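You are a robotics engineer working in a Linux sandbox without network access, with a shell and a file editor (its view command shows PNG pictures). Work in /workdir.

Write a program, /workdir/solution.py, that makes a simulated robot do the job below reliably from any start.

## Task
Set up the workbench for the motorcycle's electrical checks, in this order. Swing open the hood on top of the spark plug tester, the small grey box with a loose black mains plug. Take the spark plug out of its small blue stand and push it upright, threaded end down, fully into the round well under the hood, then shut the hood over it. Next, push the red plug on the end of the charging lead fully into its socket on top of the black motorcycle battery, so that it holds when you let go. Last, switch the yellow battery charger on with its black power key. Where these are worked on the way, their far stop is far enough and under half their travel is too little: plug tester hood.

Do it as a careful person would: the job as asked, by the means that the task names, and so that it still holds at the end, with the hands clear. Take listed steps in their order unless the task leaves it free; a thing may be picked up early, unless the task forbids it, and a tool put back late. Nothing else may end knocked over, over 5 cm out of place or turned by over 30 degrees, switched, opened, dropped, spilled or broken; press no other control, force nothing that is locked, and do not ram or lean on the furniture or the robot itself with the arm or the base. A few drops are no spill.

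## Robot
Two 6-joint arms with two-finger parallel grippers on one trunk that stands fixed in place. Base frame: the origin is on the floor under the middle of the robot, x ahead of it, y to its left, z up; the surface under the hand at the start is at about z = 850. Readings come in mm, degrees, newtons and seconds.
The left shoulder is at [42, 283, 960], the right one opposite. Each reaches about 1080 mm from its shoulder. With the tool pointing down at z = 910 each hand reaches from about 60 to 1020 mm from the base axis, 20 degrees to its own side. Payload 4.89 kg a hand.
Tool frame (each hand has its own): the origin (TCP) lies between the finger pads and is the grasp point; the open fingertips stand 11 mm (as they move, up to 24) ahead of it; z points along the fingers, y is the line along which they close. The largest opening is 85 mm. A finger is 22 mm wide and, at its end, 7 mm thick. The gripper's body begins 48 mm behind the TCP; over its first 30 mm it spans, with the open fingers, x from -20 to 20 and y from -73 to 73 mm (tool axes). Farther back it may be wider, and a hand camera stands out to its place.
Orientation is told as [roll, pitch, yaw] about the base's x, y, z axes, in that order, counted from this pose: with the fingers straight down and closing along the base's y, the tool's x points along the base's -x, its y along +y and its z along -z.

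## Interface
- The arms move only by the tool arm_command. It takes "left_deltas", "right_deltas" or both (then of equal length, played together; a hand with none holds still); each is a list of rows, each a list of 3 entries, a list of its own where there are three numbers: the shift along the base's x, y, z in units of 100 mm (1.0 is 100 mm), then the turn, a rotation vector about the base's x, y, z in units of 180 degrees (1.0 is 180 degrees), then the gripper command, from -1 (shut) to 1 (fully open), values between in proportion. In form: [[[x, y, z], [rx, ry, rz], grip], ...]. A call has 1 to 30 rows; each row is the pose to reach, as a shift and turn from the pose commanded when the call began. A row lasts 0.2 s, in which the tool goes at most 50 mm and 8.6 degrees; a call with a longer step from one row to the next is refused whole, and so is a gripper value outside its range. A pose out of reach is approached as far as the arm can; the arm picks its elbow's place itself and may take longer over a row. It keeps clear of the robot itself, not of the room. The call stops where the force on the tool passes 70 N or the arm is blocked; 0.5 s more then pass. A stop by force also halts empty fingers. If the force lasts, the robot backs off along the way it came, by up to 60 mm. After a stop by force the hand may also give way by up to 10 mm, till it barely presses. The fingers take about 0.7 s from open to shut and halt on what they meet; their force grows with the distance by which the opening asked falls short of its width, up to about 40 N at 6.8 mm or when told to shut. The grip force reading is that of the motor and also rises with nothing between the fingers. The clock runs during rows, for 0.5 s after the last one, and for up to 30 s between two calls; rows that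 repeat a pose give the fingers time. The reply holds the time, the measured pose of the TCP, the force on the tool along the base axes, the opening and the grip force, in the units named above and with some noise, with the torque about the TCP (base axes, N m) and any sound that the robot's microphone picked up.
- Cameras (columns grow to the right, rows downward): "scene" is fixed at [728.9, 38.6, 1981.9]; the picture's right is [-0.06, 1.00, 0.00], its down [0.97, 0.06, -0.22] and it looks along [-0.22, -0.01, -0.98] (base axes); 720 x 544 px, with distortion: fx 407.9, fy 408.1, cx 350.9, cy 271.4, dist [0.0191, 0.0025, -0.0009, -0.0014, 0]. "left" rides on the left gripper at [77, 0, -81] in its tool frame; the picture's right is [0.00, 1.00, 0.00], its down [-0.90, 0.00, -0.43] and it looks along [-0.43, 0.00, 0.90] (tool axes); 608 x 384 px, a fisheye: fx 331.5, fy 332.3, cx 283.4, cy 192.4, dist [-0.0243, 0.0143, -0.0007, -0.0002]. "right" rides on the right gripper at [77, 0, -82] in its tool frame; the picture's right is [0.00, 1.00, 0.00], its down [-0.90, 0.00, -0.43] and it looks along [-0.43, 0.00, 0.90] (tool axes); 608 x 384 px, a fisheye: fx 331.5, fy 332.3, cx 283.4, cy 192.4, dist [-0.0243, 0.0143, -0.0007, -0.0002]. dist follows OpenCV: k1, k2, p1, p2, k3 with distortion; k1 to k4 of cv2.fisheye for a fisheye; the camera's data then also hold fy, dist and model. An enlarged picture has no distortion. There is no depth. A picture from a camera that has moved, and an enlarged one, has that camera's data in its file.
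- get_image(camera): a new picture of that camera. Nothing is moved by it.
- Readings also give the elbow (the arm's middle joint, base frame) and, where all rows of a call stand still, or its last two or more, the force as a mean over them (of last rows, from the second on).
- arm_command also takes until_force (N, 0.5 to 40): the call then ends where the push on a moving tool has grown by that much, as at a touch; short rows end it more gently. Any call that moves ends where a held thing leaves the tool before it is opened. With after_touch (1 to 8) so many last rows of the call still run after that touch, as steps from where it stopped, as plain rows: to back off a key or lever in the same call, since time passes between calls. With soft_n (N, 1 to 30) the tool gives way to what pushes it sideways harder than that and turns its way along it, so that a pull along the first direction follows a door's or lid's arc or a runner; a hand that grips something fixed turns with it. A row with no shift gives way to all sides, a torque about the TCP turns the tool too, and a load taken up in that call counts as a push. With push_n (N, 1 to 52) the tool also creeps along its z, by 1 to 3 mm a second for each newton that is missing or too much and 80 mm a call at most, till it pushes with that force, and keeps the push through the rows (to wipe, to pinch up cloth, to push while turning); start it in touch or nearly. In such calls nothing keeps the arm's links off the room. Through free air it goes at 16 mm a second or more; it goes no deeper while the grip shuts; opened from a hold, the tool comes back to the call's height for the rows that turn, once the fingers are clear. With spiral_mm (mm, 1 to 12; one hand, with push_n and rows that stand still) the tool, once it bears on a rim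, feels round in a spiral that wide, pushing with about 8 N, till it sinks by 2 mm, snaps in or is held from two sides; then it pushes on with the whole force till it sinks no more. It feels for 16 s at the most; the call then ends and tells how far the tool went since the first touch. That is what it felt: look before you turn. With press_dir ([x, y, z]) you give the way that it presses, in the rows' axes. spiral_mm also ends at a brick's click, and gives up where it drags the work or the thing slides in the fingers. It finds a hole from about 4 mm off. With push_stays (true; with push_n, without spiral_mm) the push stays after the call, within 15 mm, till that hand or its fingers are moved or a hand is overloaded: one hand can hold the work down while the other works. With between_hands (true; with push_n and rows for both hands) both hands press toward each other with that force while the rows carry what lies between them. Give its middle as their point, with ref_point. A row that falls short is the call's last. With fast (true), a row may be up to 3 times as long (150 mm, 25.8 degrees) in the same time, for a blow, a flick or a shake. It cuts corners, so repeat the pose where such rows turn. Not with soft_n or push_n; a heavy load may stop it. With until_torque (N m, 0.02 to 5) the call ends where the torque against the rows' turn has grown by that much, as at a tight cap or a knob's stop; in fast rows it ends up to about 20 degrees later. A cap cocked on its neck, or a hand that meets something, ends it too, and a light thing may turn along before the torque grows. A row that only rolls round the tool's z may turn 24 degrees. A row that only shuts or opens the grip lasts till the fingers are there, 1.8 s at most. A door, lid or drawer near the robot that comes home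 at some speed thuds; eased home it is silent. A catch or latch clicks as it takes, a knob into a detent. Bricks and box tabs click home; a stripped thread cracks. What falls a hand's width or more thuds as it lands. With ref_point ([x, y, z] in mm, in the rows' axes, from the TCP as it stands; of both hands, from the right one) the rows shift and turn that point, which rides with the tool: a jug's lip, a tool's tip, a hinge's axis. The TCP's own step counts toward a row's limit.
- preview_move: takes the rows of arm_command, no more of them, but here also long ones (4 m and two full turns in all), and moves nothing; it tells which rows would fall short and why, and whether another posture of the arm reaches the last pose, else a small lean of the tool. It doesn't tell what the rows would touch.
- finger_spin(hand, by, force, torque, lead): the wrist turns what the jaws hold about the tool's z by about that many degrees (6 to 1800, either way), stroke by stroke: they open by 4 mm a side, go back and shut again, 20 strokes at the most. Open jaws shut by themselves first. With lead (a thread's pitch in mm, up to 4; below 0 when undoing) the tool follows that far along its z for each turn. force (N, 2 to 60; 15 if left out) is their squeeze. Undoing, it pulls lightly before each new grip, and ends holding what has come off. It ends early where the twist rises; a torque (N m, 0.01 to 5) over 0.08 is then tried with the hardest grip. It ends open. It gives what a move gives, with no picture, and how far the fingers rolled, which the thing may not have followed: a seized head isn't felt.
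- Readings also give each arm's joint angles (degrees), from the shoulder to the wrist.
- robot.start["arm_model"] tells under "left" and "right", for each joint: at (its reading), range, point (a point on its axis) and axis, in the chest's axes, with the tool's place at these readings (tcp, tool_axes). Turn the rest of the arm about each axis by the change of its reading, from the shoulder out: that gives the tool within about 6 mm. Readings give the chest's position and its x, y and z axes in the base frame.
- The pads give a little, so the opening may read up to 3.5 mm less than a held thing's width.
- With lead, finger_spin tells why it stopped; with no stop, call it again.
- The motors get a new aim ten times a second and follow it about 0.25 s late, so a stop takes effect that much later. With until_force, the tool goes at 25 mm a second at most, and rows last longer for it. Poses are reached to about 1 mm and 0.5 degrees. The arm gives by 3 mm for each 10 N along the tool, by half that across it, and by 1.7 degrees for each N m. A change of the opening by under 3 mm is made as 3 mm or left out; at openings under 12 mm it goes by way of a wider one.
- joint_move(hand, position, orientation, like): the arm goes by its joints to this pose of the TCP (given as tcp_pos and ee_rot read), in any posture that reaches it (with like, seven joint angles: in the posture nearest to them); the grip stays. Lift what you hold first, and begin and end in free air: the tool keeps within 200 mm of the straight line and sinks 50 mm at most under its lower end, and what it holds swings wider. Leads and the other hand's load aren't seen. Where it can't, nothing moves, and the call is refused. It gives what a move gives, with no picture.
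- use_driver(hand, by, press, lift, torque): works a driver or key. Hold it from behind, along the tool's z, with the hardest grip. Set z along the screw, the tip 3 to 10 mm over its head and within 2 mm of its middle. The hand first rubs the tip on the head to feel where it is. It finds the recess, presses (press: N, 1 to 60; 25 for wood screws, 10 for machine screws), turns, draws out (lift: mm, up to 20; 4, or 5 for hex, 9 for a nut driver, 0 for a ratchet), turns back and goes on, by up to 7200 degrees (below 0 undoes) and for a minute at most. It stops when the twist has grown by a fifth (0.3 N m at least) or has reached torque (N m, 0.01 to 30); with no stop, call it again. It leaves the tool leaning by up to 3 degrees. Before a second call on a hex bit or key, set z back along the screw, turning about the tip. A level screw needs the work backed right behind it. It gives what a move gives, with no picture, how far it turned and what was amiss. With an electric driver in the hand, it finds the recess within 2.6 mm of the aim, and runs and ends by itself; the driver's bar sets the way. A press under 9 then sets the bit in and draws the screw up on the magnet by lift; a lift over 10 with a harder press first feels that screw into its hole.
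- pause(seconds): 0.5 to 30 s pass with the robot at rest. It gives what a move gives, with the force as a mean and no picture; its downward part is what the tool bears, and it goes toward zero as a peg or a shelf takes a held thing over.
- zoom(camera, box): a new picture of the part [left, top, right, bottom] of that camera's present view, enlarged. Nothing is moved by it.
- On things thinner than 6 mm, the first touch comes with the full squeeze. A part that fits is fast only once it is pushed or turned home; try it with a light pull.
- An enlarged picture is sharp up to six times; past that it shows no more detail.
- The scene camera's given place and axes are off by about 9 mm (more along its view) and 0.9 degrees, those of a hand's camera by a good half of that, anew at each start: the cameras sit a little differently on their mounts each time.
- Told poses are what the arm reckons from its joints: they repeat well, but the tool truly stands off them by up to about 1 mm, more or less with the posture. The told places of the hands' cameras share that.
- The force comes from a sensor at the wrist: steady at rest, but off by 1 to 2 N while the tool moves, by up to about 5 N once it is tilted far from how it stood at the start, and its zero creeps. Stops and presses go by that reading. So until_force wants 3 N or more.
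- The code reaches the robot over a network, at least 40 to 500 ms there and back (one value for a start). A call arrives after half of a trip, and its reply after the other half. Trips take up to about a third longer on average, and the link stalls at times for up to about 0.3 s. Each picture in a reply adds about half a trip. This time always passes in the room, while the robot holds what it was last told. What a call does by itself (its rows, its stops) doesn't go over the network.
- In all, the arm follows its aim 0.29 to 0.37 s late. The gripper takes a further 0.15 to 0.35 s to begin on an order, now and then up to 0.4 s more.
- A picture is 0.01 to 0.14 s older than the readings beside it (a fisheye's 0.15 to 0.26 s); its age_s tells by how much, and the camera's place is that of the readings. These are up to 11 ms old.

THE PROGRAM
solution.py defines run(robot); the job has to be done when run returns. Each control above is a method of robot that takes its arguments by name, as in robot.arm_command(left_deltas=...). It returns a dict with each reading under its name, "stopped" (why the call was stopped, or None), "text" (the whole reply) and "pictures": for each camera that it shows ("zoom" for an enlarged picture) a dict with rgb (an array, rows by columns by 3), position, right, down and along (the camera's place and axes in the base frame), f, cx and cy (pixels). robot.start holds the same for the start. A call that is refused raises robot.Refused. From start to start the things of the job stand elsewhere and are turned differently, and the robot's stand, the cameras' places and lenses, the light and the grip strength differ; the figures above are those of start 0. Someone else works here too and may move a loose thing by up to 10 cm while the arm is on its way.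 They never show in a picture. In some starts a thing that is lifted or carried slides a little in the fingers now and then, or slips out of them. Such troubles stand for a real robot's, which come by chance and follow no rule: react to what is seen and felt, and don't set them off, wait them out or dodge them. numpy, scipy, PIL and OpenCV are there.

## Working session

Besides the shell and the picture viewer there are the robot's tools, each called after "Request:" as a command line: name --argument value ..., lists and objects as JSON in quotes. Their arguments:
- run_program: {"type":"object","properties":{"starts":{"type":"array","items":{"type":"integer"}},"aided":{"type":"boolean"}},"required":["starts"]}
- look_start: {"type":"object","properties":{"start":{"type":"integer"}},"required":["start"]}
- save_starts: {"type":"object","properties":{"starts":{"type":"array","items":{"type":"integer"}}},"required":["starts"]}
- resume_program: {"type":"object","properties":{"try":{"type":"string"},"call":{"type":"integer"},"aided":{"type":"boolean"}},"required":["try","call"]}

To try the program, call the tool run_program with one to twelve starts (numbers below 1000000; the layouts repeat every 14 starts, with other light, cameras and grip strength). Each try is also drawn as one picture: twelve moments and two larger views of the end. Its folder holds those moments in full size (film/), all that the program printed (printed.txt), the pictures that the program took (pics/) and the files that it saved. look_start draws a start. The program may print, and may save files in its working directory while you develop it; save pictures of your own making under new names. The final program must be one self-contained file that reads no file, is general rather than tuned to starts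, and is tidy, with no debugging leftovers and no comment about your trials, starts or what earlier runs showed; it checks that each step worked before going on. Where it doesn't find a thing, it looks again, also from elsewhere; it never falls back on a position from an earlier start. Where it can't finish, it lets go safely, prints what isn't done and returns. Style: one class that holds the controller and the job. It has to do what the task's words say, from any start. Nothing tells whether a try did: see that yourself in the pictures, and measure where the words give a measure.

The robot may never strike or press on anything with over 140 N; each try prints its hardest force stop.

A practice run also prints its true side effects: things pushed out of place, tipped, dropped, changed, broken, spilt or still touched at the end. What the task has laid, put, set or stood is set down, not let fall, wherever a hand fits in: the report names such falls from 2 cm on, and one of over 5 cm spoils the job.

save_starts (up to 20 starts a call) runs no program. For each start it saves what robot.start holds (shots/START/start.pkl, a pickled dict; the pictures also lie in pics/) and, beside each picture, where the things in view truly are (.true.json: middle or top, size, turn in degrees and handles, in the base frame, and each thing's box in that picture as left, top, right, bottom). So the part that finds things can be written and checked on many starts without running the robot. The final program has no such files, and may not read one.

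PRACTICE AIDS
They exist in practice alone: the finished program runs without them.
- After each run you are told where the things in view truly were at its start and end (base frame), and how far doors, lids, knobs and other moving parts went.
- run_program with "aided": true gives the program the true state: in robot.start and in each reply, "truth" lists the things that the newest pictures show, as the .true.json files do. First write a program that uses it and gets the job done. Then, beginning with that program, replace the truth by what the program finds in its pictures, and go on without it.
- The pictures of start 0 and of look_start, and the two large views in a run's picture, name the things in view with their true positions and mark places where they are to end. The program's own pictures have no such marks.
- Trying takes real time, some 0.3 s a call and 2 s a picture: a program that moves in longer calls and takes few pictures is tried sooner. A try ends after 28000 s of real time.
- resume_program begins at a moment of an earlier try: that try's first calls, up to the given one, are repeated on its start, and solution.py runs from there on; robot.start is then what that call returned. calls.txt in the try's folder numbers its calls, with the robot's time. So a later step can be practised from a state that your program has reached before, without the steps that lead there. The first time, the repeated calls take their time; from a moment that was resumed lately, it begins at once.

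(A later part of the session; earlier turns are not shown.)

```bash
cd /workdir && mkdir -p tmp && python3 -c "
import pickle,json,cv2,numpy as np
for s in range(20):
    d=pickle.load(open(f'shots/{s}/start.pkl','rb'))
    th={}
    for c in ['scene','left','right']:
        for t in json.load(open(f'shots/{s}/pics/000_{c}.true.json'))['things']:
            th.setdefault(t['name'],t)
    print('---',s,d['left_tcp_pos'],d['right_tcp_pos'],d['pictures']['scene']['position'],d['pictures']['scene']['along'], d['chest position'])
    for n,t in th.items():
        if n in ('sponge','wire brush','copper paste tin','spark plug tester cord'): continue
        print('  ',n,{k:v for k,v in t.items() if k not in('name','box','moves','tilt','now')})
ims=[pickle.load(open(f'shots/{s}/start.pkl','rb'))['pictures']['scene']['rgb'] for s in range(20)]
for k in range(5):
    a=ims[4*k:4*k+4]
    m=np.vstack([np.hstack(a[:2]),np.hstack(a[2:])])
    cv2.imwrite(f'tmp/m{k}.png',m[:,:,::-1])
" | cut -c1-260
```

```text
--- 0 [409.8, 237.8, 1276.2] [377.8, -87.9, 1239.8] [ 728.9   38.6 1981.9] [-0.2194 -0.0128 -0.9756] [-0.1, 0.0, 960.1]
   plug tester hood {'centre': [385.0, -50.0, 973.0], 'handles': [[325.0, -50.0, 1012.0]], 'axis': [0.0, 1.0, 0.0], 'pivot': [438.0, -50.0, 912.0], 'shut_open': [0.0, 80.0]}
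   spark plug {'centre': [420.0, 192.0, 896.0], 'size': [20.0, 21.0, 82.0], 'yaw': -90.0, 'foot_top_z': [855.0, 937.0]}
   plug tester well {'top': [400.0, -50.0, 910.0], 'size': [17.0, 17.0], 'yaw': -90.0}
   motorcycle battery {'centre': [682.0, 155.0, 921.0], 'size': [152.0, 89.0, 143.0], 'yaw': -85.0, 'foot_top_z': [850.0, 992.0]}
   charger power key {'centre': [935.0, 108.0, 924.0], 'handles': [[935.0, 108.0, 926.0]], 'axis': [0.0, 0.0, -1.0], 'shut_open': [0.0, 2.0]}
   plug test key {'centre': [310.0, -99.0, 911.0], 'handles': [[310.0, -99.0, 912.0]], 'axis': [0.0, 0.0, -1.0], 'shut_open': [0.0, 2.0]}
   spark plug tester {'centre': [364.0, -50.0, 889.0], 'size': [140.0, 152.0, 79.0], 'yaw': -90.0, 'foot_top_z': [850.0, 929.0]}
   spark plug tester plug {'centre': [440.0, -200.0, 871.0], 'size': [36.0, 40.0, 43.0], 'yaw': -90.0, 'foot_top_z': [850.0, 893.0]}
   spark plug stand {'centre': [420.0, 170.0, 861.0], 'size': [90.0, 44.0, 23.0], 'yaw': -90.0, 'foot_top_z': [850.0, 873.0]}
--- 1 [404.7, 247.3, 1269.9] [459.8, -118.4, 1193.6] [ 814.7   96.2 1953.8] [-0.3085 -0.0182 -0.951 ] [0.1, -0.1, 959.9]
   plug tester hood {'centre': [385.0, -50.0, 973.0], 'handles': [[325.0, -50.0, 1012.0]], 'axis': [0.0, 1.0, 0.0], 'pivot': [438.0, -50.0, 912.0], 'shut_open': [0.0, 80.0]}
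   spark plug {'centre': [420.0, 193.0, 896.0], 'size': [20.0, 21.0, 82.0], 'yaw': -90.0, 'foot_top_z': [855.0, 937.0]}
   plug tester well {'top': [400.0, -50.0, 910.0], 'size': [17.0, 17.0], 'yaw': -90.0}
   motorcycle battery {'centre': [684.0, 176.0, 921.0], 'size': [152.0, 89.0, 143.0], 'yaw': 89.0, 'foot_top_z': [850.0, 992.0]}
   charger power key {'centre': [935.0, 108.0, 924.0], 'handles': [[935.0, 108.0, 926.0]], 'axis': [0.0, 0.0, -1.0], 'shut_open': [0.0, 2.0]}
   plug test key {'centre': [310.0, -99.0, 911.0], 'handles': [[310.0, -99.0, 912.0]], 'axis': [0.0, 0.0, -1.0], 'shut_open': [0.0, 2.0]}
   spark plug tester plug {'centre': [440.0, -200.0, 871.0], 'size': [36.0, 40.0, 43.0], 'yaw': -90.0, 'foot_top_z': [850.0, 893.0]}
   spark plug tester {'centre': [364.0, -50.0, 889.0], 'size': [140.0, 152.0, 79.0], 'yaw': -90.0, 'foot_top_z': [850.0, 929.0]}
   float bowl {'centre': [700.0, -178.0, 867.0], 'size': [67.0, 55.0, 34.0], 'yaw': -80.0, 'foot_top_z': [850.0, 884.0]}
   front sprocket {'centre': [700.0, -70.0, 854.0], 'size': [86.0, 86.0, 9.0], 'yaw': -90.0, 'foot_top_z': [850.0, 859.0]}
   spark plug stand {'centre': [420.0, 170.0, 861.0], 'size': [90.0, 44.0, 23.0], 'yaw': -90.0, 'foot_top_z': [850.0, 873.0]}
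   spanner {'centre': [580.0, 120.0, 854.0], 'size': [174.0, 30.0, 9.0], 'yaw': -90.0, 'foot_top_z': [848.0, 859.0], 'handles': [[579.0, 119.0, 854.0]]}
--- 2 [522.9, 202.4, 1196.1] [449.7, -150.6, 1208.1] [ 191.7  -46.3 1949.8] [ 0.2879  0.1018 -0.9522] [-0.0, -0.0, 960.1]
   plug tester hood {'centre': [385.0, -100.0, 973.0], 'handles': [[325.0, -100.0, 1012.0]], 'axis': [0.0, 1.0, 0.0], 'pivot': [438.0, -100.0, 912.0], 'shut_open': [0.0, 80.0]}
   spark plug {'centre': [420.0, 143.0, 896.0], 'size': [20.0, 21.0, 82.0], 'yaw': -90.0, 'foot_top_z': [855.0, 937.0]}
   plug tester well {'top': [400.0, -100.0, 910.0], 'size': [17.0, 17.0], 'yaw': -90.0}
   motorcycle battery {'centre': [690.0, 87.0, 921.0], 'size': [152.0, 89.0, 143.0], 'yaw': -179.0, 'foot_top_z': [850.0, 992.0]}
   charger power key {'centre': [935.0, 58.0, 924.0], 'handles': [[935.0, 58.0, 926.0]], 'axis': [0.0, 0.0, -1.0], 'shut_open': [0.0, 2.0]}
   plug test key {'centre': [310.0, -149.0, 911.0], 'handles': [[310.0, -149.0, 912.0]], 'axis': [0.0, 0.0, -1.0], 'shut_open': [0.0, 2.0]}
   spark plug tester {'centre': [364.0, -100.0, 889.0], 'size': [140.0, 152.0, 79.0], 'yaw': -90.0, 'foot_top_z': [850.0, 929.0]}
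   spark plug tester plug {'centre': [440.0, -250.0, 871.0], 'size': [36.0, 40.0, 43.0], 'yaw': -90.0, 'foot_top_z': [850.0, 893.0]}
   spark plug stand {'centre': [420.0, 120.0, 861.0], 'size': [90.0, 44.0, 23.0], 'yaw': -90.0, 'foot_top_z': [850.0, 873.0]}
   radiator cap {'centre': [635.0, 280.0, 856.0], 'size': [62.0, 44.0, 12.0], 'yaw': -90.0, 'foot_top_z': [850.0, 862.0]}
   spanner {'centre': [580.0, 70.0, 854.0], 'size': [174.0, 30.0, 9.0], 'yaw': -90.0, 'foot_top_z': [848.0, 859.0], 'handles': [[579.0, 69.0, 854.0]]}
   bronze bush {'centre': [720.0, 300.0, 890.0], 'axis': [0.0, 0.0, -1.0], 'shut_open': [0.0, 26.0]}
--- 3 [460.1, 319.8, 1224.8] [454.2, -136.3, 1223.7] [ 199.6   97.  1964.4] [ 0.3085 -0.0059 -0.9512] [0.1, 0.1, 959.9]
   plug tester hood {'centre': [385.0, -50.0, 973.0], 'handles': [[325.0, -50.0, 1012.0]], 'axis': [0.0, 1.0, 0.0], 'pivot': [438.0, -50.0, 912.0], 'shut_open': [0.0, 80.0]}
   spark plug {'centre': [420.0, 192.0, 896.0], 'size': [20.0, 21.0, 82.0], 'yaw': -90.0, 'foot_top_z': [855.0, 937.0]}
   plug tester well {'top': [400.0, -50.0, 910.0], 'size': [17.0, 17.0], 'yaw': -90.0}
   motorcycle battery {'centre': [676.0, 195.0, 921.0], 'size': [152.0, 89.0, 143.0], 'yaw': 86.0, 'foot_top_z': [850.0, 992.0]}
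   charger power key {'centre': [935.0, 108.0, 924.0], 'handles': [[935.0, 108.0, 926.0]], 'axis': [0.0, 0.0, -1.0], 'shut_open': [0.0, 2.0]}
   plug test key {'centre': [310.0, -99.0, 911.0], 'handles': [[310.0, -99.0, 912.0]], 'axis': [0.0, 0.0, -1.0], 'shut_open': [0.0, 2.0]}
   spark plug tester plug {'centre': [440.0, -200.0, 871.0], 'size': [36.0, 40.0, 43.0], 'yaw': -90.0, 'foot_top_z': [850.0, 893.0]}
   spark plug tester {'centre': [364.0, -50.0, 889.0], 'size': [140.0, 152.0, 79.0], 'yaw': -90.0, 'foot_top_z': [850.0, 929.0]}
   spark plug stand {'centre': [420.0, 170.0, 861.0], 'size': [90.0, 44.0, 23.0], 'yaw': -90.0, 'foot_top_z': [850.0, 873.0]}
   radiator cap {'centre': [635.0, 330.0, 856.0], 'size': [62.0, 44.0, 12.0], 'yaw': -90.0, 'foot_top_z': [850.0, 862.0]}
   bronze bush {'centre': [720.0, 350.0, 890.0], 'axis': [0.0, 0.0, -1.0], 'shut_open': [0.0, 26.0]}
   float bowl {'centre': [700.0, -178.0, 867.0], 'size': [67.0, 55.0, 34.0], 'yaw': -80.0, 'foot_top_z': [850.0, 884.0]}
--- 4 [413.2, 232.4, 1264.2] [530.9, -179.5, 1195.3] [ 760.  -214.2 1942.5] [-0.2681  0.312  -0.9115] [0.0, 0.1, 960.1]
   plug tester hood {'centre': [385.0, -50.0, 973.0], 'handles': [[325.0, -50.0, 1012.0]], 'axis': [0.0, 1.0, 0.0], 'pivot': [438.0, -50.0, 912.0], 'shut_open': [0.0, 80.0]}
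   spark plug {'centre': [420.0, 192.0, 896.0], 'size': [20.0, 21.0, 82.0], 'yaw': -90.0, 'foot_top_z': [855.0, 937.0]}
   plug tester well {'top': [400.0, -50.0, 910.0], 'size': [17.0, 17.0], 'yaw': -90.0}
   motorcycle battery {'centre': [705.0, 162.0, 921.0], 'size': [152.0, 89.0, 143.0], 'yaw': 91.0, 'foot_top_z': [850.0, 992.0]}
   charger power key {'centre': [935.0, 108.0, 924.0], 'handles': [[935.0, 108.0, 926.0]], 'axis': [0.0, 0.0, -1.0], 'shut_open': [0.0, 2.0]}
   spark plug tester plug {'centre': [440.0, -200.0, 871.0], 'size': [36.0, 40.0, 43.0], 'yaw': -90.0, 'foot_top_z': [850.0, 893.0]}
   plug test key {'centre': [310.0, -99.0, 911.0], 'handles': [[310.0, -99.0, 912.0]], 'axis': [0.0, 0.0, -1.0], 'shut_open': [0.0, 2.0]}
   float bowl {'centre': [700.0, -178.0, 867.0], 'size': [67.0, 55.0, 34.0], 'yaw': -80.0, 'foot_top_z': [850.0, 884.0]}
   spark plug tester {'centre': [364.0, -50.0, 889.0], 'size': [140.0, 152.0, 79.0], 'yaw': -90.0, 'foot_top_z': [850.0, 929.0]}
   brake disc {'centre': [570.0, -370.0, 852.0], 'size': [190.0, 190.0, 5.0], 'yaw': -90.0, 'foot_top_z': [850.0, 855.0]}
   brake piston {'centre': [735.0, -250.0, 865.0], 'size': [34.0, 34.0, 30.0], 'yaw': -90.0, 'foot_top_z': [850.0, 880.0]}
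   front sprocket {'centre': [700.0, -70.0, 854.0], 'size': [86.0, 86.0, 9.0], 'yaw': -90.0, 'foot_top_z': [850.0, 859.0]}
   bath timer dial {'centre': [812.0, -105.0, 914.0], 'handles': [[812.0, -105.0, 921.0]], 'axis': [0.0, 0.0, -1.0], 'pivot': [812.0, -105.0, 905.0], 'shut_open': [0.0, 90.0]}
--- 5 [495.7, 261.7, 1218.7] [377.7, -87.8, 1256.9] [ 260.1  245.8 1966.5] [ 0.2124 -0.2417 -0.9468] [-0.1, -0.0, 960.0]
   plug tester hood {'centre': [385.0, -50.0, 973.0], 'handles': [[325.0, -50.0, 1012.0]], 'axis': [0.0, 1.0, 0.0], 'pivot': [438.0, -50.0, 912.0], 'shut_open': [0.0, 80.0]}
   spark plug {'centre': [420.0, 193.0, 896.0], 'size': [20.0, 21.0, 82.0], 'yaw': -90.0, 'foot_top_z': [855.0, 937.0]}
   plug tester well {'top': [400.0, -50.0, 910.0], 'size': [17.0, 17.0], 'yaw': -90.0}
   motorcycle battery {'centre': [657.0, 165.0, 921.0], 'size': [152.0, 89.0, 143.0], 'yaw': 88.0, 'foot_top_z': [850.0, 992.0]}
   charger power key {'centre': [935.0, 108.0, 924.0], 'handles': [[935.0, 108.0, 926.0]], 'axis': [0.0, 0.0, -1.0], 'shut_open': [0.0, 2.0]}
   plug test key {'centre': [310.0, -99.0, 911.0], 'handles': [[310.0, -99.0, 912.0]], 'axis': [0.0, 0.0, -1.0], 'shut_open': [0.0, 2.0]}
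   spark plug tester {'centre': [364.0, -50.0, 889.0], 'size': [140.0, 152.0, 79.0], 'yaw': -90.0, 'foot_top_z': [850.0, 929.0]}
   spark plug stand {'centre': [420.0, 170.0, 861.0], 'size': [90.0, 44.0, 23.0], 'yaw': -90.0, 'foot_top_z': [850.0, 873.0]}
   radiator cap {'centre': [635.0, 330.0, 856.0], 'size': [62.0, 44.0, 12.0], 'yaw': -90.0, 'foot_top_z': [850.0, 862.0]}
   spark plug tester plug {'centre': [440.0, -200.0, 871.0], 'size': [36.0, 40.0, 43.0], 'yaw': -90.0, 'foot_top_z': [850.0, 893.0]}
   spanner {'centre': [580.0, 120.0, 854.0], 'size': [174.0, 30.0, 9.0], 'yaw': -90.0, 'foot_top_z': [848.0, 859.0], 'handles': [[579.0, 119.0, 854.0]]}
   bronze bush {'centre': [720.0, 350.0, 890.0], 'axis': [0.0, 0.0, -1.0], 'shut_open': [0.0, 26.0]}
   suspension rocker {'centre': [720.0, 350.0, 864.0], 'size': [120.0, 40.0, 28.0], 'yaw': -90.0, 'foot_top_z': [850.0, 878.0]}
--- 6 [495.9, 338.0, 1258.0] [359.7, -143.4, 1291.2] [ 825.    79.2 1960.7] [-0.3114  0.0142 -0.9502] [-0.0, 0.2, 959.9]
   plug tester hood {'centre': [385.0, -50.0, 973.0], 'handles': [[325.0, -50.0, 1012.0]], 'axis': [0.0, 1.0, 0.0], 'pivot': [438.0, -50.0, 912.0], 'shut_open': [0.0, 80.0]}
   spark plug {'centre': [420.0, 193.0, 896.0], 'size': [20.0, 21.0, 82.0], 'yaw': -90.0, 'foot_top_z': [855.0, 937.0]}
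   plug tester well {'top': [400.0, -50.0, 910.0], 'size': [17.0, 17.0], 'yaw': -90.0}
   motorcycle battery {'centre': [697.0, 158.0, 921.0], 'size': [152.0, 89.0, 143.0], 'yaw': -91.0, 'foot_top_z': [850.0, 992.0]}
   charger power key {'centre': [935.0, 108.0, 924.0], 'handles': [[935.0, 108.0, 926.0]], 'axis': [0.0, 0.0, -1.0], 'shut_open': [0.0, 2.0]}
   plug test key {'centre': [310.0, -99.0, 911.0], 'handles': [[310.0, -99.0, 912.0]], 'axis': [0.0, 0.0, -1.0], 'shut_open': [0.0, 2.0]}
   spark plug tester {'centre': [364.0, -50.0, 889.0], 'size': [140.0, 152.0, 79.0], 'yaw': -90.0, 'foot_top_z': [850.0, 929.0]}
   spark plug tester plug {'centre': [440.0, -200.0, 871.0], 'size': [36.0, 40.0, 43.0], 'yaw': -90.0, 'foot_top_z': [850.0, 893.0]}
   radiator cap {'centre': [635.0, 330.0, 856.0], 'size': [62.0, 44.0, 12.0], 'yaw': -90.0, 'foot_top_z': [850.0, 862.0]}
   bronze bush {'centre': [720.0, 350.0, 890.0], 'axis': [0.0, 0.0, -1.0], 'shut_open': [0.0, 26.0]}
   spark plug stand {'centre': [420.0, 170.0, 861.0], 'size': [90.0, 44.0, 23.0], 'yaw': -90.0, 'foot_top_z': [850.0, 873.0]}
--- 7 [509.1, 233.9, 1226.8] [460.6, -111.7, 1200.9] [ 282.4  -40.3 1974.2] [ 0.1788  0.1478 -0.9727] [-0.1, 0.1, 959.9]
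   plug tester hood {'centre': [385.0, -50.0, 973.0], 'handles': [[325.0, -50.0, 1012.0]], 'axis': [0.0, 1.0, 0.0], 'pivot': [438.0, -50.0, 912.0], 'shut_open': [0.0, 80.0]}
   spark plug {'centre': [420.0, 192.0, 896.0], 'size': [20.0, 21.0, 82.0], 'yaw': -90.0, 'foot_top_z': [855.0, 937.0]}
   plug tester well {'top': [400.0, -50.0, 910.0], 'size': [17.0, 17.0], 'yaw': -90.0}
   motorcycle battery {'centre': [714.0, 168.0, 921.0], 'size': [152.0, 89.0, 143.0], 'yaw': 89.0, 'foot_top_z': [850.0, 992.0]}
   charger power key {'centre': [935.0, 108.0, 924.0], 'handles': [[935.0, 108.0, 926.0]], 'axis': [0.0, 0.0, -1.0], 'shut_open': [0.0, 2.0]}
   plug test key {'centre': [310.0, -99.0, 911.0], 'handles': [[310.0, -99.0, 912.0]], 'axis': [0.0, 0.0, -1.0], 'shut_open': [0.0, 2.0]}
   spark plug tester plug {'centre': [440.0, -200.0, 871.0], 'size': [36.0, 40.0, 43.0], 'yaw': -90.0, 'foot_top_z': [850.0, 893.0]}
   spark plug tester {'centre': [364.0, -50.0, 889.0], 'size': [140.0, 152.0, 79.0], 'yaw': -90.0, 'foot_top_z': [850.0, 929.0]}
   spark plug stand {'centre': [420.0, 170.0, 861.0], 'size': [90.0, 44.0, 23.0], 'yaw': -90.0, 'foot_top_z': [850.0, 873.0]}
   spanner {'centre': [580.0, 120.0, 854.0], 'size': [174.0, 30.0, 9.0], 'yaw': -90.0, 'foot_top_z': [848.0, 859.0], 'handles': [[579.0, 119.0, 854.0]]}
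   radiator cap {'centre': [635.0, 330.0, 856.0], 'size': [62.0, 44.0, 12.0], 'yaw': -90.0, 'foot_top_z': [850.0, 862.0]}
   bronze bush {'centre': [720.0, 350.0, 890.0], 'axis': [0.0, 0.0, -1.0], 'shut_open': [0.0, 26.0]}
--- 8 [442.7, 343.8, 1282.3] [379.4, -79.4, 1272.1] [ 760.2  157.8 1984.2] [-0.2538 -0.0085 -0.9672] [0.0, -0.0, 959.9]
   plug tester hood {'centre': [385.0, 0.0, 973.0], 'handles': [[325.0, 0.0, 1012.0]], 'axis': [0.0, 1.0, 0.0], 'pivot': [438.0, 0.0, 912.0], 'shut_open': [0.0, 80.0]}
   spark plug {'centre': [420.0, 242.0, 896.0], 'size': [20.0, 21.0, 82.0], 'yaw': -90.0, 'foot_top_z': [855.0, 937.0]}
   plug tester well {'top': [400.0, 0.0, 910.0], 'size': [17.0, 17.0], 'yaw': -90.0}
   motorcycle battery {'centre': [681.0, 233.0, 921.0], 'size': [152.0, 89.0, 143.0], 'yaw': -103.0, 'foot_top_z': [850.0, 992.0]}
   charger power key {'centre': [935.0, 158.0, 924.0], 'handles': [[935.0, 158.0, 926.0]], 'axis': [0.0, 0.0, -1.0], 'shut_open': [0.0, 2.0]}
   plug test key {'centre': [310.0, -49.0, 911.0], 'handles': [[310.0, -49.0, 912.0]], 'axis': [0.0, 0.0, -1.0], 'shut_open': [0.0, 2.0]}
   spark plug tester {'centre': [364.0, 0.0, 889.0], 'size': [140.0, 152.0, 79.0], 'yaw': -90.0, 'foot_top_z': [850.0, 929.0]}
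   spark plug tester plug {'centre': [440.0, -150.0, 871.0], 'size': [36.0, 40.0, 43.0], 'yaw': -90.0, 'foot_top_z': [850.0, 893.0]}
   spark plug stand {'centre': [420.0, 220.0, 861.0], 'size': [90.0, 44.0, 23.0], 'yaw': -90.0, 'foot_top_z': [850.0, 873.0]}
--- 9 [469.1, 306.9, 1209.4] [376.4, -93.4, 1245.7] [ 686.2  242.7 1994.7] [-0.1936 -0.2314 -0.9534] [-0.0, 0.0, 960.0]
   plug tester hood {'centre': [385.0, -50.0, 973.0], 'handles': [[325.0, -50.0, 1012.0]], 'axis': [0.0, 1.0, 0.0], 'pivot': [438.0, -50.0, 912.0], 'shut_open': [0.0, 80.0]}
   spark plug {'centre': [420.0, 193.0, 896.0], 'size': [20.0, 21.0, 82.0], 'yaw': -90.0, 'foot_top_z': [855.0, 937.0]}
   plug tester well {'top': [400.0, -50.0, 910.0], 'size': [17.0, 17.0], 'yaw': -90.0}
   motorcycle battery {'centre': [717.0, 190.0, 921.0], 'size': [152.0, 89.0, 143.0], 'yaw': 93.0, 'foot_top_z': [850.0, 992.0]}
< truncated lines 118-137 >
..., 854.0]]}
   radiator cap {'centre': [635.0, 380.0, 856.0], 'size': [62.0, 44.0, 12.0], 'yaw': -90.0, 'foot_top_z': [850.0, 862.0]}
--- 11 [422.5, 215.4, 1250.6] [460.9, -111.2, 1209.1] [  54.7   34.5 2276.3] [ 0.3493  0.0189 -0.9368] [0.1, -0.1, 960.1]
   plug tester hood {'centre': [385.0, -50.0, 973.0], 'handles': [[325.0, -50.0, 1012.0]], 'axis': [0.0, 1.0, 0.0], 'pivot': [438.0, -50.0, 912.0], 'shut_open': [0.0, 80.0]}
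   spark plug {'centre': [420.0, 192.0, 896.0], 'size': [20.0, 21.0, 82.0], 'yaw': -90.0, 'foot_top_z': [855.0, 937.0]}
   motorcycle battery {'centre': [685.0, 150.0, 921.0], 'size': [152.0, 89.0, 143.0], 'yaw': -178.0, 'foot_top_z': [850.0, 992.0]}
   charger power key {'centre': [935.0, 108.0, 924.0], 'handles': [[935.0, 108.0, 926.0]], 'axis': [0.0, 0.0, -1.0], 'shut_open': [0.0, 2.0]}
   plug test key {'centre': [310.0, -99.0, 911.0], 'handles': [[310.0, -99.0, 912.0]], 'axis': [0.0, 0.0, -1.0], 'shut_open': [0.0, 2.0]}
   spark plug tester plug {'centre': [440.0, -200.0, 871.0], 'size': [36.0, 40.0, 43.0], 'yaw': -90.0, 'foot_top_z': [850.0, 893.0]}
   spark plug tester {'centre': [364.0, -50.0, 889.0], 'size': [140.0, 152.0, 79.0], 'yaw': -90.0, 'foot_top_z': [850.0, 929.0]}
   spark plug stand {'centre': [420.0, 170.0, 861.0], 'size': [90.0, 44.0, 23.0], 'yaw': -90.0, 'foot_top_z': [850.0, 873.0]}
   float bowl {'centre': [700.0, -178.0, 867.0], 'size': [67.0, 55.0, 34.0], 'yaw': -80.0, 'foot_top_z': [850.0, 884.0]}
   front sprocket {'centre': [700.0, -70.0, 854.0], 'size': [86.0, 86.0, 9.0], 'yaw': -90.0, 'foot_top_z': [850.0, 859.0]}
   spanner {'centre': [580.0, 120.0, 854.0], 'size': [174.0, 30.0, 9.0], 'yaw': -90.0, 'foot_top_z': [848.0, 859.0], 'handles': [[579.0, 119.0, 854.0]]}
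--- 12 [480.5, 287.8, 1200.0] [463.0, -103.0, 1206.3] [ 571.1   63.2 2013.1] [-0.0525  0.0088 -0.9986] [-0.0, 0.2, 959.9]
   plug tester hood {'centre': [385.0, -50.0, 973.0], 'handles': [[325.0, -50.0, 1012.0]], 'axis': [0.0, 1.0, 0.0], 'pivot': [438.0, -50.0, 912.0], 'shut_open': [0.0, 80.0]}
   spark plug {'centre': [420.0, 192.0, 896.0], 'size': [20.0, 21.0, 82.0], 'yaw': -90.0, 'foot_top_z': [855.0, 937.0]}
   plug tester well {'top': [400.0, -50.0, 910.0], 'size': [17.0, 17.0], 'yaw': -90.0}
   motorcycle battery {'centre': [665.0, 126.0, 921.0], 'size': [152.0, 89.0, 143.0], 'yaw': 87.0, 'foot_top_z': [850.0, 992.0]}
   charger power key {'centre': [935.0, 108.0, 924.0], 'handles': [[935.0, 108.0, 926.0]], 'axis': [0.0, 0.0, -1.0], 'shut_open': [0.0, 2.0]}
   plug test key {'centre': [310.0, -99.0, 911.0], 'handles': [[310.0, -99.0, 912.0]], 'axis': [0.0, 0.0, -1.0], 'shut_open': [0.0, 2.0]}
   spark plug tester plug {'centre': [440.0, -200.0, 871.0], 'size': [36.0, 40.0, 43.0], 'yaw': -90.0, 'foot_top_z': [850.0, 893.0]}
   spark plug tester {'centre': [364.0, -50.0, 889.0], 'size': [140.0, 152.0, 79.0], 'yaw': -90.0, 'foot_top_z': [850.0, 929.0]}
   spark plug stand {'centre': [420.0, 170.0, 861.0], 'size': [90.0, 44.0, 23.0], 'yaw': -90.0, 'foot_top_z': [850.0, 873.0]}
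   radiator cap {'centre': [635.0, 330.0, 856.0], 'size': [62.0, 44.0, 12.0], 'yaw': -90.0, 'foot_top_z': [850.0, 862.0]}
   bronze bush {'centre': [720.0, 350.0, 890.0], 'axis': [0.0, 0.0, -1.0], 'shut_open': [0.0, 26.0]}
   spanner {'centre': [580.0, 120.0, 854.0], 'size': [174.0, 30.0, 9.0], 'yaw': -90.0, 'foot_top_z': [848.0, 859.0], 'handles': [[579.0, 119.0, 854.0]]}
--- 13 [469.7, 306.3, 1258.5] [375.5, -99.6, 1293.2] [ 716.   103.7 1997.4] [-0.2025 -0.002  -0.9793] [0.2, 0.1, 960.0]
   plug tester hood {'centre': [385.0, -50.0, 973.0], 'handles': [[325.0, -50.0, 1012.0]], 'axis': [0.0, 1.0, 0.0], 'pivot': [438.0, -50.0, 912.0], 'shut_open': [0.0, 80.0]}
   spark plug {'centre': [420.0, 192.0, 896.0], 'size': [20.0, 21.0, 82.0], 'yaw': -90.0, 'foot_top_z': [855.0, 937.0]}
   plug tester well {'top': [400.0, -50.0, 910.0], 'size': [17.0, 17.0], 'yaw': -90.0}
   motorcycle battery {'centre': [673.0, 193.0, 921.0], 'size': [152.0, 89.0, 143.0], 'yaw': 86.0, 'foot_top_z': [850.0, 992.0]}
   charger power key {'centre': [935.0, 108.0, 924.0], 'handles': [[935.0, 108.0, 926.0]], 'axis': [0.0, 0.0, -1.0], 'shut_open': [0.0, 2.0]}
   plug test key {'centre': [310.0, -99.0, 911.0], 'handles': [[310.0, -99.0, 912.0]], 'axis': [0.0, 0.0, -1.0], 'shut_open': [0.0, 2.0]}
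   spark plug tester {'centre': [364.0, -50.0, 889.0], 'size': [140.0, 152.0, 79.0], 'yaw': -90.0, 'foot_top_z': [850.0, 929.0]}
   spark plug stand {'centre': [420.0, 170.0, 861.0], 'size': [90.0, 44.0, 23.0], 'yaw': -90.0, 'foot_top_z': [850.0, 873.0]}
   spark plug tester plug {'centre': [440.0, -200.0, 871.0], 'size': [36.0, 40.0, 43.0], 'yaw': -90.0, 'foot_top_z': [850.0, 893.0]}
   radiator cap {'centre': [635.0, 330.0, 856.0], 'size': [62.0, 44.0, 12.0], 'yaw': -90.0, 'foot_top_z': [850.0, 862.0]}
   bronze bush {'centre': [720.0, 350.0, 890.0], 'axis': [0.0, 0.0, -1.0], 'shut_open': [0.0, 26.0]}
--- 14 [423.4, 213.7, 1247.6] [380.7, -73.9, 1290.0] [ 292.2  143.4 1983.2] [ 0.1923 -0.1428 -0.9709] [0.1, -0.0, 960.0]
   plug tester hood {'centre': [385.0, -50.0, 973.0], 'handles': [[325.0, -50.0, 1012.0]], 'axis': [0.0, 1.0, 0.0], 'pivot': [438.0, -50.0, 912.0], 'shut_open': [0.0, 80.0]}
   spark plug {'centre': [420.0, 192.0, 896.0], 'size': [20.0, 21.0, 82.0], 'yaw': -90.0, 'foot_top_z': [855.0, 937.0]}
   plug tester well {'top': [400.0, -50.0, 910.0], 'size': [17.0, 17.0], 'yaw': -90.0}
   motorcycle battery {'centre': [682.0, 155.0, 921.0], 'size': [152.0, 89.0, 143.0], 'yaw': -85.0, 'foot_top_z': [850.0, 992.0]}
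   charger power key {'centre': [935.0, 108.0, 924.0], 'handles': [[935.0, 108.0, 926.0]], 'axis': [0.0, 0.0, -1.0], 'shut_open': [0.0, 2.0]}
   plug test key {'centre': [310.0, -99.0, 911.0], 'handles': [[310.0, -99.0, 912.0]], 'axis': [0.0, 0.0, -1.0], 'shut_open': [0.0, 2.0]}
   spark plug stand {'centre': [420.0, 170.0, 861.0], 'size': [90.0, 44.0, 23.0], 'yaw': -90.0, 'foot_top_z': [850.0, 873.0]}
   spark plug tester {'centre': [364.0, -50.0, 889.0], 'size': [140.0, 152.0, 79.0], 'yaw': -90.0, 'foot_top_z': [850.0, 929.0]}
   spark plug tester plug {'centre': [440.0, -200.0, 871.0], 'size': [36.0, 40.0, 43.0], 'yaw': -90.0, 'foot_top_z': [850.0, 893.0]}
   spanner {'centre': [580.0, 120.0, 854.0], 'size': [174.0, 30.0, 9.0], 'yaw': -90.0, 'foot_top_z': [848.0, 859.0], 'handles': [[579.0, 119.0, 854.0]]}
--- 15 [456.3, 325.3, 1227.7] [465.3, -92.4, 1206.2] [ 211.2   95.  1977.7] [ 0.2805  0.0258 -0.9595] [0.1, 0.1, 959.9]
   plug tester hood {'centre': [385.0, -50.0, 973.0], 'handles': [[325.0, -50.0, 1012.0]], 'axis': [0.0, 1.0, 0.0], 'pivot': [438.0, -50.0, 912.0], 'shut_open': [0.0, 80.0]}
   spark plug {'centre': [420.0, 192.0, 896.0], 'size': [20.0, 21.0, 82.0], 'yaw': -90.0, 'foot_top_z': [855.0, 937.0]}
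   plug tester well {'top': [400.0, -50.0, 910.0], 'size': [17.0, 17.0], 'yaw': -90.0}
   motorcycle battery {'centre': [684.0, 176.0, 921.0], 'size': [152.0, 89.0, 143.0], 'yaw': 89.0, 'foot_top_z': [850.0, 992.0]}
   charger power key {'centre': [935.0, 108.0, 924.0], 'handles': [[935.0, 108.0, 926.0]], 'axis': [0.0, 0.0, -1.0], 'shut_open': [0.0, 2.0]}
   plug test key {'centre': [310.0, -99.0, 911.0], 'handles': [[310.0, -99.0, 912.0]], 'axis': [0.0, 0.0, -1.0], 'shut_open': [0.0, 2.0]}
   spark plug tester {'centre': [364.0, -50.0, 889.0], 'size': [140.0, 152.0, 79.0], 'yaw': -90.0, 'foot_top_z': [850.0, 929.0]}
   spark plug tester plug {'centre': [440.0, -200.0, 871.0], 'size': [36.0, 40.0, 43.0], 'yaw': -90.0, 'foot_top_z': [850.0, 893.0]}
   spark plug stand {'centre': [420.0, 170.0, 861.0], 'size': [90.0, 44.0, 23.0], 'yaw': -90.0, 'foot_top_z': [850.0, 873.0]}
   radiator cap {'centre': [635.0, 330.0, 856.0], 'size': [62.0, 44.0, 12.0], 'yaw': -90.0, 'foot_top_z': [850.0, 862.0]}
   front sprocket {'centre': [700.0, -70.0, 854.0], 'size': [86.0, 86.0, 9.0], 'yaw': -90.0, 'foot_top_z': [850.0, 859.0]}
   spanner {'centre': [580.0, 120.0, 854.0], 'size': [174.0, 30.0, 9.0], 'yaw': -90.0, 'foot_top_z': [848.0, 859.0], 'handles': [[579.0, 119.0, 854.0]]}
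--- 16 [522.8, 201.8, 1210.0] [513.8, -223.9, 1210.0] [ 407.3  -23.8 2004.8] [ 0.0639  0.0515 -0.9966] [0.1, 0.0, 960.0]
   plug tester hood {'centre': [385.0, -100.0, 973.0], 'handles': [[325.0, -100.0, 1012.0]], 'axis': [0.0, 1.0, 0.0], 'pivot': [438.0, -100.0, 912.0], 'shut_open': [0.0, 80.0]}
   spark plug {'centre': [420.0, 142.0, 896.0], 'size': [20.0, 21.0, 82.0], 'yaw': -90.0, 'foot_top_z': [855.0, 937.0]}
   plug tester well {'top': [400.0, -100.0, 910.0], 'size': [17.0, 17.0], 'yaw': -90.0}
   motorcycle battery {'centre': [690.0, 87.0, 921.0], 'size': [152.0, 89.0, 143.0], 'yaw': -179.0, 'foot_top_z': [850.0, 992.0]}
   charger power key {'centre': [935.0, 58.0, 924.0], 'handles': [[935.0, 58.0, 926.0]], 'axis': [0.0, 0.0, -1.0], 'shut_open': [0.0, 2.0]}
   spark plug tester plug {'centre': [440.0, -250.0, 871.0], 'size': [36.0, 40.0, 43.0], 'yaw': -90.0, 'foot_top_z': [850.0, 893.0]}
   plug test key {'centre': [310.0, -149.0, 911.0], 'handles': [[310.0, -149.0, 912.0]], 'axis': [0.0, 0.0, -1.0], 'shut_open': [0.0, 2.0]}
   spark plug stand {'centre': [420.0, 120.0, 861.0], 'size': [90.0, 44.0, 23.0], 'yaw': -90.0, 'foot_top_z': [850.0, 873.0]}
   radiator cap {'centre': [635.0, 280.0, 856.0], 'size': [62.0, 44.0, 12.0], 'yaw': -90.0, 'foot_top_z': [850.0, 862.0]}
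   spark plug tester {'centre': [364.0, -100.0, 889.0], 'size': [140.0, 152.0, 79.0], 'yaw': -90.0, 'foot_top_z': [850.0, 929.0]}
   spanner {'centre': [580.0, 70.0, 854.0], 'size': [174.0, 30.0, 9.0], 'yaw': -90.0, 'foot_top_z': [848.0, 859.0], 'handles': [[579.0, 69.0, 854.0]]}
   bronze bush {'centre': [720.0, 300.0, 890.0], 'axis': [0.0, 0.0, -1.0], 'shut_open': [0.0, 26.0]}
--- 17 [484.3, 281.1, 1193.3] [467.3, -83.7, 1171.9] [ 653.3  192.5 2003.3] [-0.1688 -0.1595 -0.9727] [0.0, -0.0, 960.0]
   plug tester hood {'centre': [385.0, -50.0, 973.0], 'handles': [[325.0, -50.0, 1012.0]], 'axis': [0.0, 1.0, 0.0], 'pivot': [438.0, -50.0, 912.0], 'shut_open': [0.0, 80.0]}
   spark plug {'centre': [420.0, 192.0, 896.0], 'size': [20.0, 21.0, 82.0], 'yaw': -90.0, 'foot_top_z': [855.0, 937.0]}
   plug tester well {'top': [400.0, -50.0, 910.0], 'size': [17.0, 17.0], 'yaw': -90.0}
   motorcycle battery {'centre': [676.0, 195.0, 921.0], 'size': [152.0, 89.0, 143.0], 'yaw': 86.0, 'foot_top_z': [850.0, 992.0]}
   charger power key {'centre': [935.0, 108.0, 924.0], 'handles': [[935.0, 108.0, 926.0]], 'axis': [0.0, 0.0, -1.0], 'shut_open': [0.0, 2.0]}
   plug test key {'centre': [310.0, -99.0, 911.0], 'handles': [[310.0, -99.0, 912.0]], 'axis': [0.0, 0.0, -1.0], 'shut_open': [0.0, 2.0]}
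   spark plug tester {'centre': [364.0, -50.0, 889.0], 'size': [140.0, 152.0, 79.0], 'yaw': -90.0, 'foot_top_z': [850.0, 929.0]}
   spark plug tester plug {'centre': [440.0, -200.0, 871.0], 'size': [36.0, 40.0, 43.0], 'yaw': -90.0, 'foot_top_z': [850.0, 893.0]}
   spark plug stand {'centre': [420.0, 170.0, 861.0], 'size': [90.0, 44.0, 23.0], 'yaw': -90.0, 'foot_top_z': [850.0, 873.0]}
   radiator cap {'centre': [635.0, 330.0, 856.0], 'size': [62.0, 44.0, 12.0], 'yaw': -90.0, 'foot_top_z': [850.0, 862.0]}
   bronze bush {'centre': [720.0, 350.0, 890.0], 'axis': [0.0, 0.0, -1.0], 'shut_open': [0.0, 26.0]}
   spanner {'centre': [580.0, 120.0, 854.0], 'size': [174.0, 30.0, 9.0], 'yaw': -90.0, 'foot_top_z': [848.0, 859.0], 'handles': [[579.0, 119.0, 854.0]]}
--- 18 [504.0, 245.4, 1193.7] [453.3, -138.5, 1217.6] [ 205.9  140.2 1954.6] [ 0.2884 -0.162  -0.9437] [-0.1, 0.0, 960.1]
   plug tester hood {'centre': [385.0, -50.0, 973.0], 'handles': [[325.0, -50.0, 1012.0]], 'axis': [0.0, 1.0, 0.0], 'pivot': [438.0, -50.0, 912.0], 'shut_open': [0.0, 80.0]}
   spark plug {'centre': [420.0, 192.0, 896.0], 'size': [20.0, 21.0, 82.0], 'yaw': -90.0, 'foot_top_z': [855.0, 937.0]}
   plug tester well {'top': [400.0, -50.0, 910.0], 'size': [17.0, 17.0], 'yaw': -90.0}
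   motorcycle battery {'centre': [705.0, 162.0, 921.0], 'size': [152.0, 89.0, 143.0], 'yaw': 91.0, 'foot_top_z': [850.0, 992.0]}
   charger power key {'centre': [935.0, 108.0, 924.0], 'handles': [[935.0, 108.0, 926.0]], 'axis': [0.0, 0.0, -1.0], 'shut_open': [0.0, 2.0]}
   plug test key {'centre': [310.0, -99.0, 911.0], 'handles': [[310.0, -99.0, 912.0]], 'axis': [0.0, 0.0, -1.0], 'shut_open': [0.0, 2.0]}
   spark plug tester plug {'centre': [440.0, -200.0, 871.0], 'size': [36.0, 40.0, 43.0], 'yaw': -90.0, 'foot_top_z': [850.0, 893.0]}
   spark plug stand {'centre': [420.0, 170.0, 861.0], 'size': [90.0, 44.0, 23.0], 'yaw': -90.0, 'foot_top_z': [850.0, 873.0]}
   spark plug tester {'centre': [364.0, -50.0, 889.0], 'size': [140.0, 152.0, 79.0], 'yaw': -90.0, 'foot_top_z': [850.0, 929.0]}
   radiator cap {'centre': [635.0, 330.0, 856.0], 'size': [62.0, 44.0, 12.0], 'yaw': -90.0, 'foot_top_z': [850.0, 862.0]}
   spanner {'centre': [580.0, 120.0, 854.0], 'size': [174.0, 30.0, 9.0], 'yaw': -90.0, 'foot_top_z': [848.0, 859.0], 'handles': [[579.0, 119.0, 854.0]]}
   bronze bush {'centre': [720.0, 350.0, 890.0], 'axis': [0.0, 0.0, -1.0], 'shut_open': [0.0, 26.0]}
--- 19 [492.0, 268.8, 1203.7] [371.2, -112.8, 1280.2] [ 615.3   27.9 2003.8] [-0.1048 -0.0109 -0.9944] [0.0, -0.2, 960.2]
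   plug tester hood {'centre': [385.0, -50.0, 973.0], 'handles': [[325.0, -50.0, 1012.0]], 'axis': [0.0, 1.0, 0.0], 'pivot': [438.0, -50.0, 912.0], 'shut_open': [0.0, 80.0]}
   spark plug {'centre': [420.0, 192.0, 896.0], 'size': [20.0, 21.0, 82.0], 'yaw': -90.0, 'foot_top_z': [855.0, 937.0]}
   plug tester well {'top': [400.0, -50.0, 910.0], 'size': [17.0, 17.0], 'yaw': -90.0}
   motorcycle battery {'centre': [657.0, 165.0, 921.0], 'size': [152.0, 89.0, 143.0], 'yaw': 88.0, 'foot_top_z': [850.0, 992.0]}
   charger power key {'centre': [935.0, 108.0, 924.0], 'handles': [[935.0, 108.0, 926.0]], 'axis': [0.0, 0.0, -1.0], 'shut_open': [0.0, 2.0]}
   spark plug stand {'centre': [420.0, 170.0, 861.0], 'size': [90.0, 44.0, 23.0], 'yaw': -90.0, 'foot_top_z': [850.0, 873.0]}
   plug test key {'centre': [310.0, -99.0, 911.0], 'handles': [[310.0, -99.0, 912.0]], 'axis': [0.0, 0.0, -1.0], 'shut_open': [0.0, 2.0]}
   radiator cap {'centre': [635.0, 330.0, 856.0], 'size': [62.0, 44.0, 12.0], 'yaw': -90.0, 'foot_top_z': [850.0, 862.0]}
   spanner {'centre': [580.0, 120.0, 854.0], 'size': [174.0, 30.0, 9.0], 'yaw': -90.0, 'foot_top_z': [848.0, 859.0], 'handles': [[579.0, 119.0, 854.0]]}
   bronze bush {'centre': [720.0, 350.0, 890.0], 'axis': [0.0, 0.0, -1.0], 'shut_open': [0.0, 26.0]}
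   spark plug tester {'centre': [364.0, -50.0, 889.0], 'size': [140.0, 152.0, 79.0], 'yaw': -90.0, 'foot_top_z': [850.0, 929.0]}
   spark plug tester plug {'centre': [440.0, -200.0, 871.0], 'size': [36.0, 40.0, 43.0], 'yaw': -90.0, 'foot_top_z': [850.0, 893.0]}
   suspension rocker {'centre': [720.0, 350.0, 864.0], 'size': [120.0, 40.0, 28.0], 'yaw': -90.0, 'foot_top_z': [850.0, 878.0]}
```

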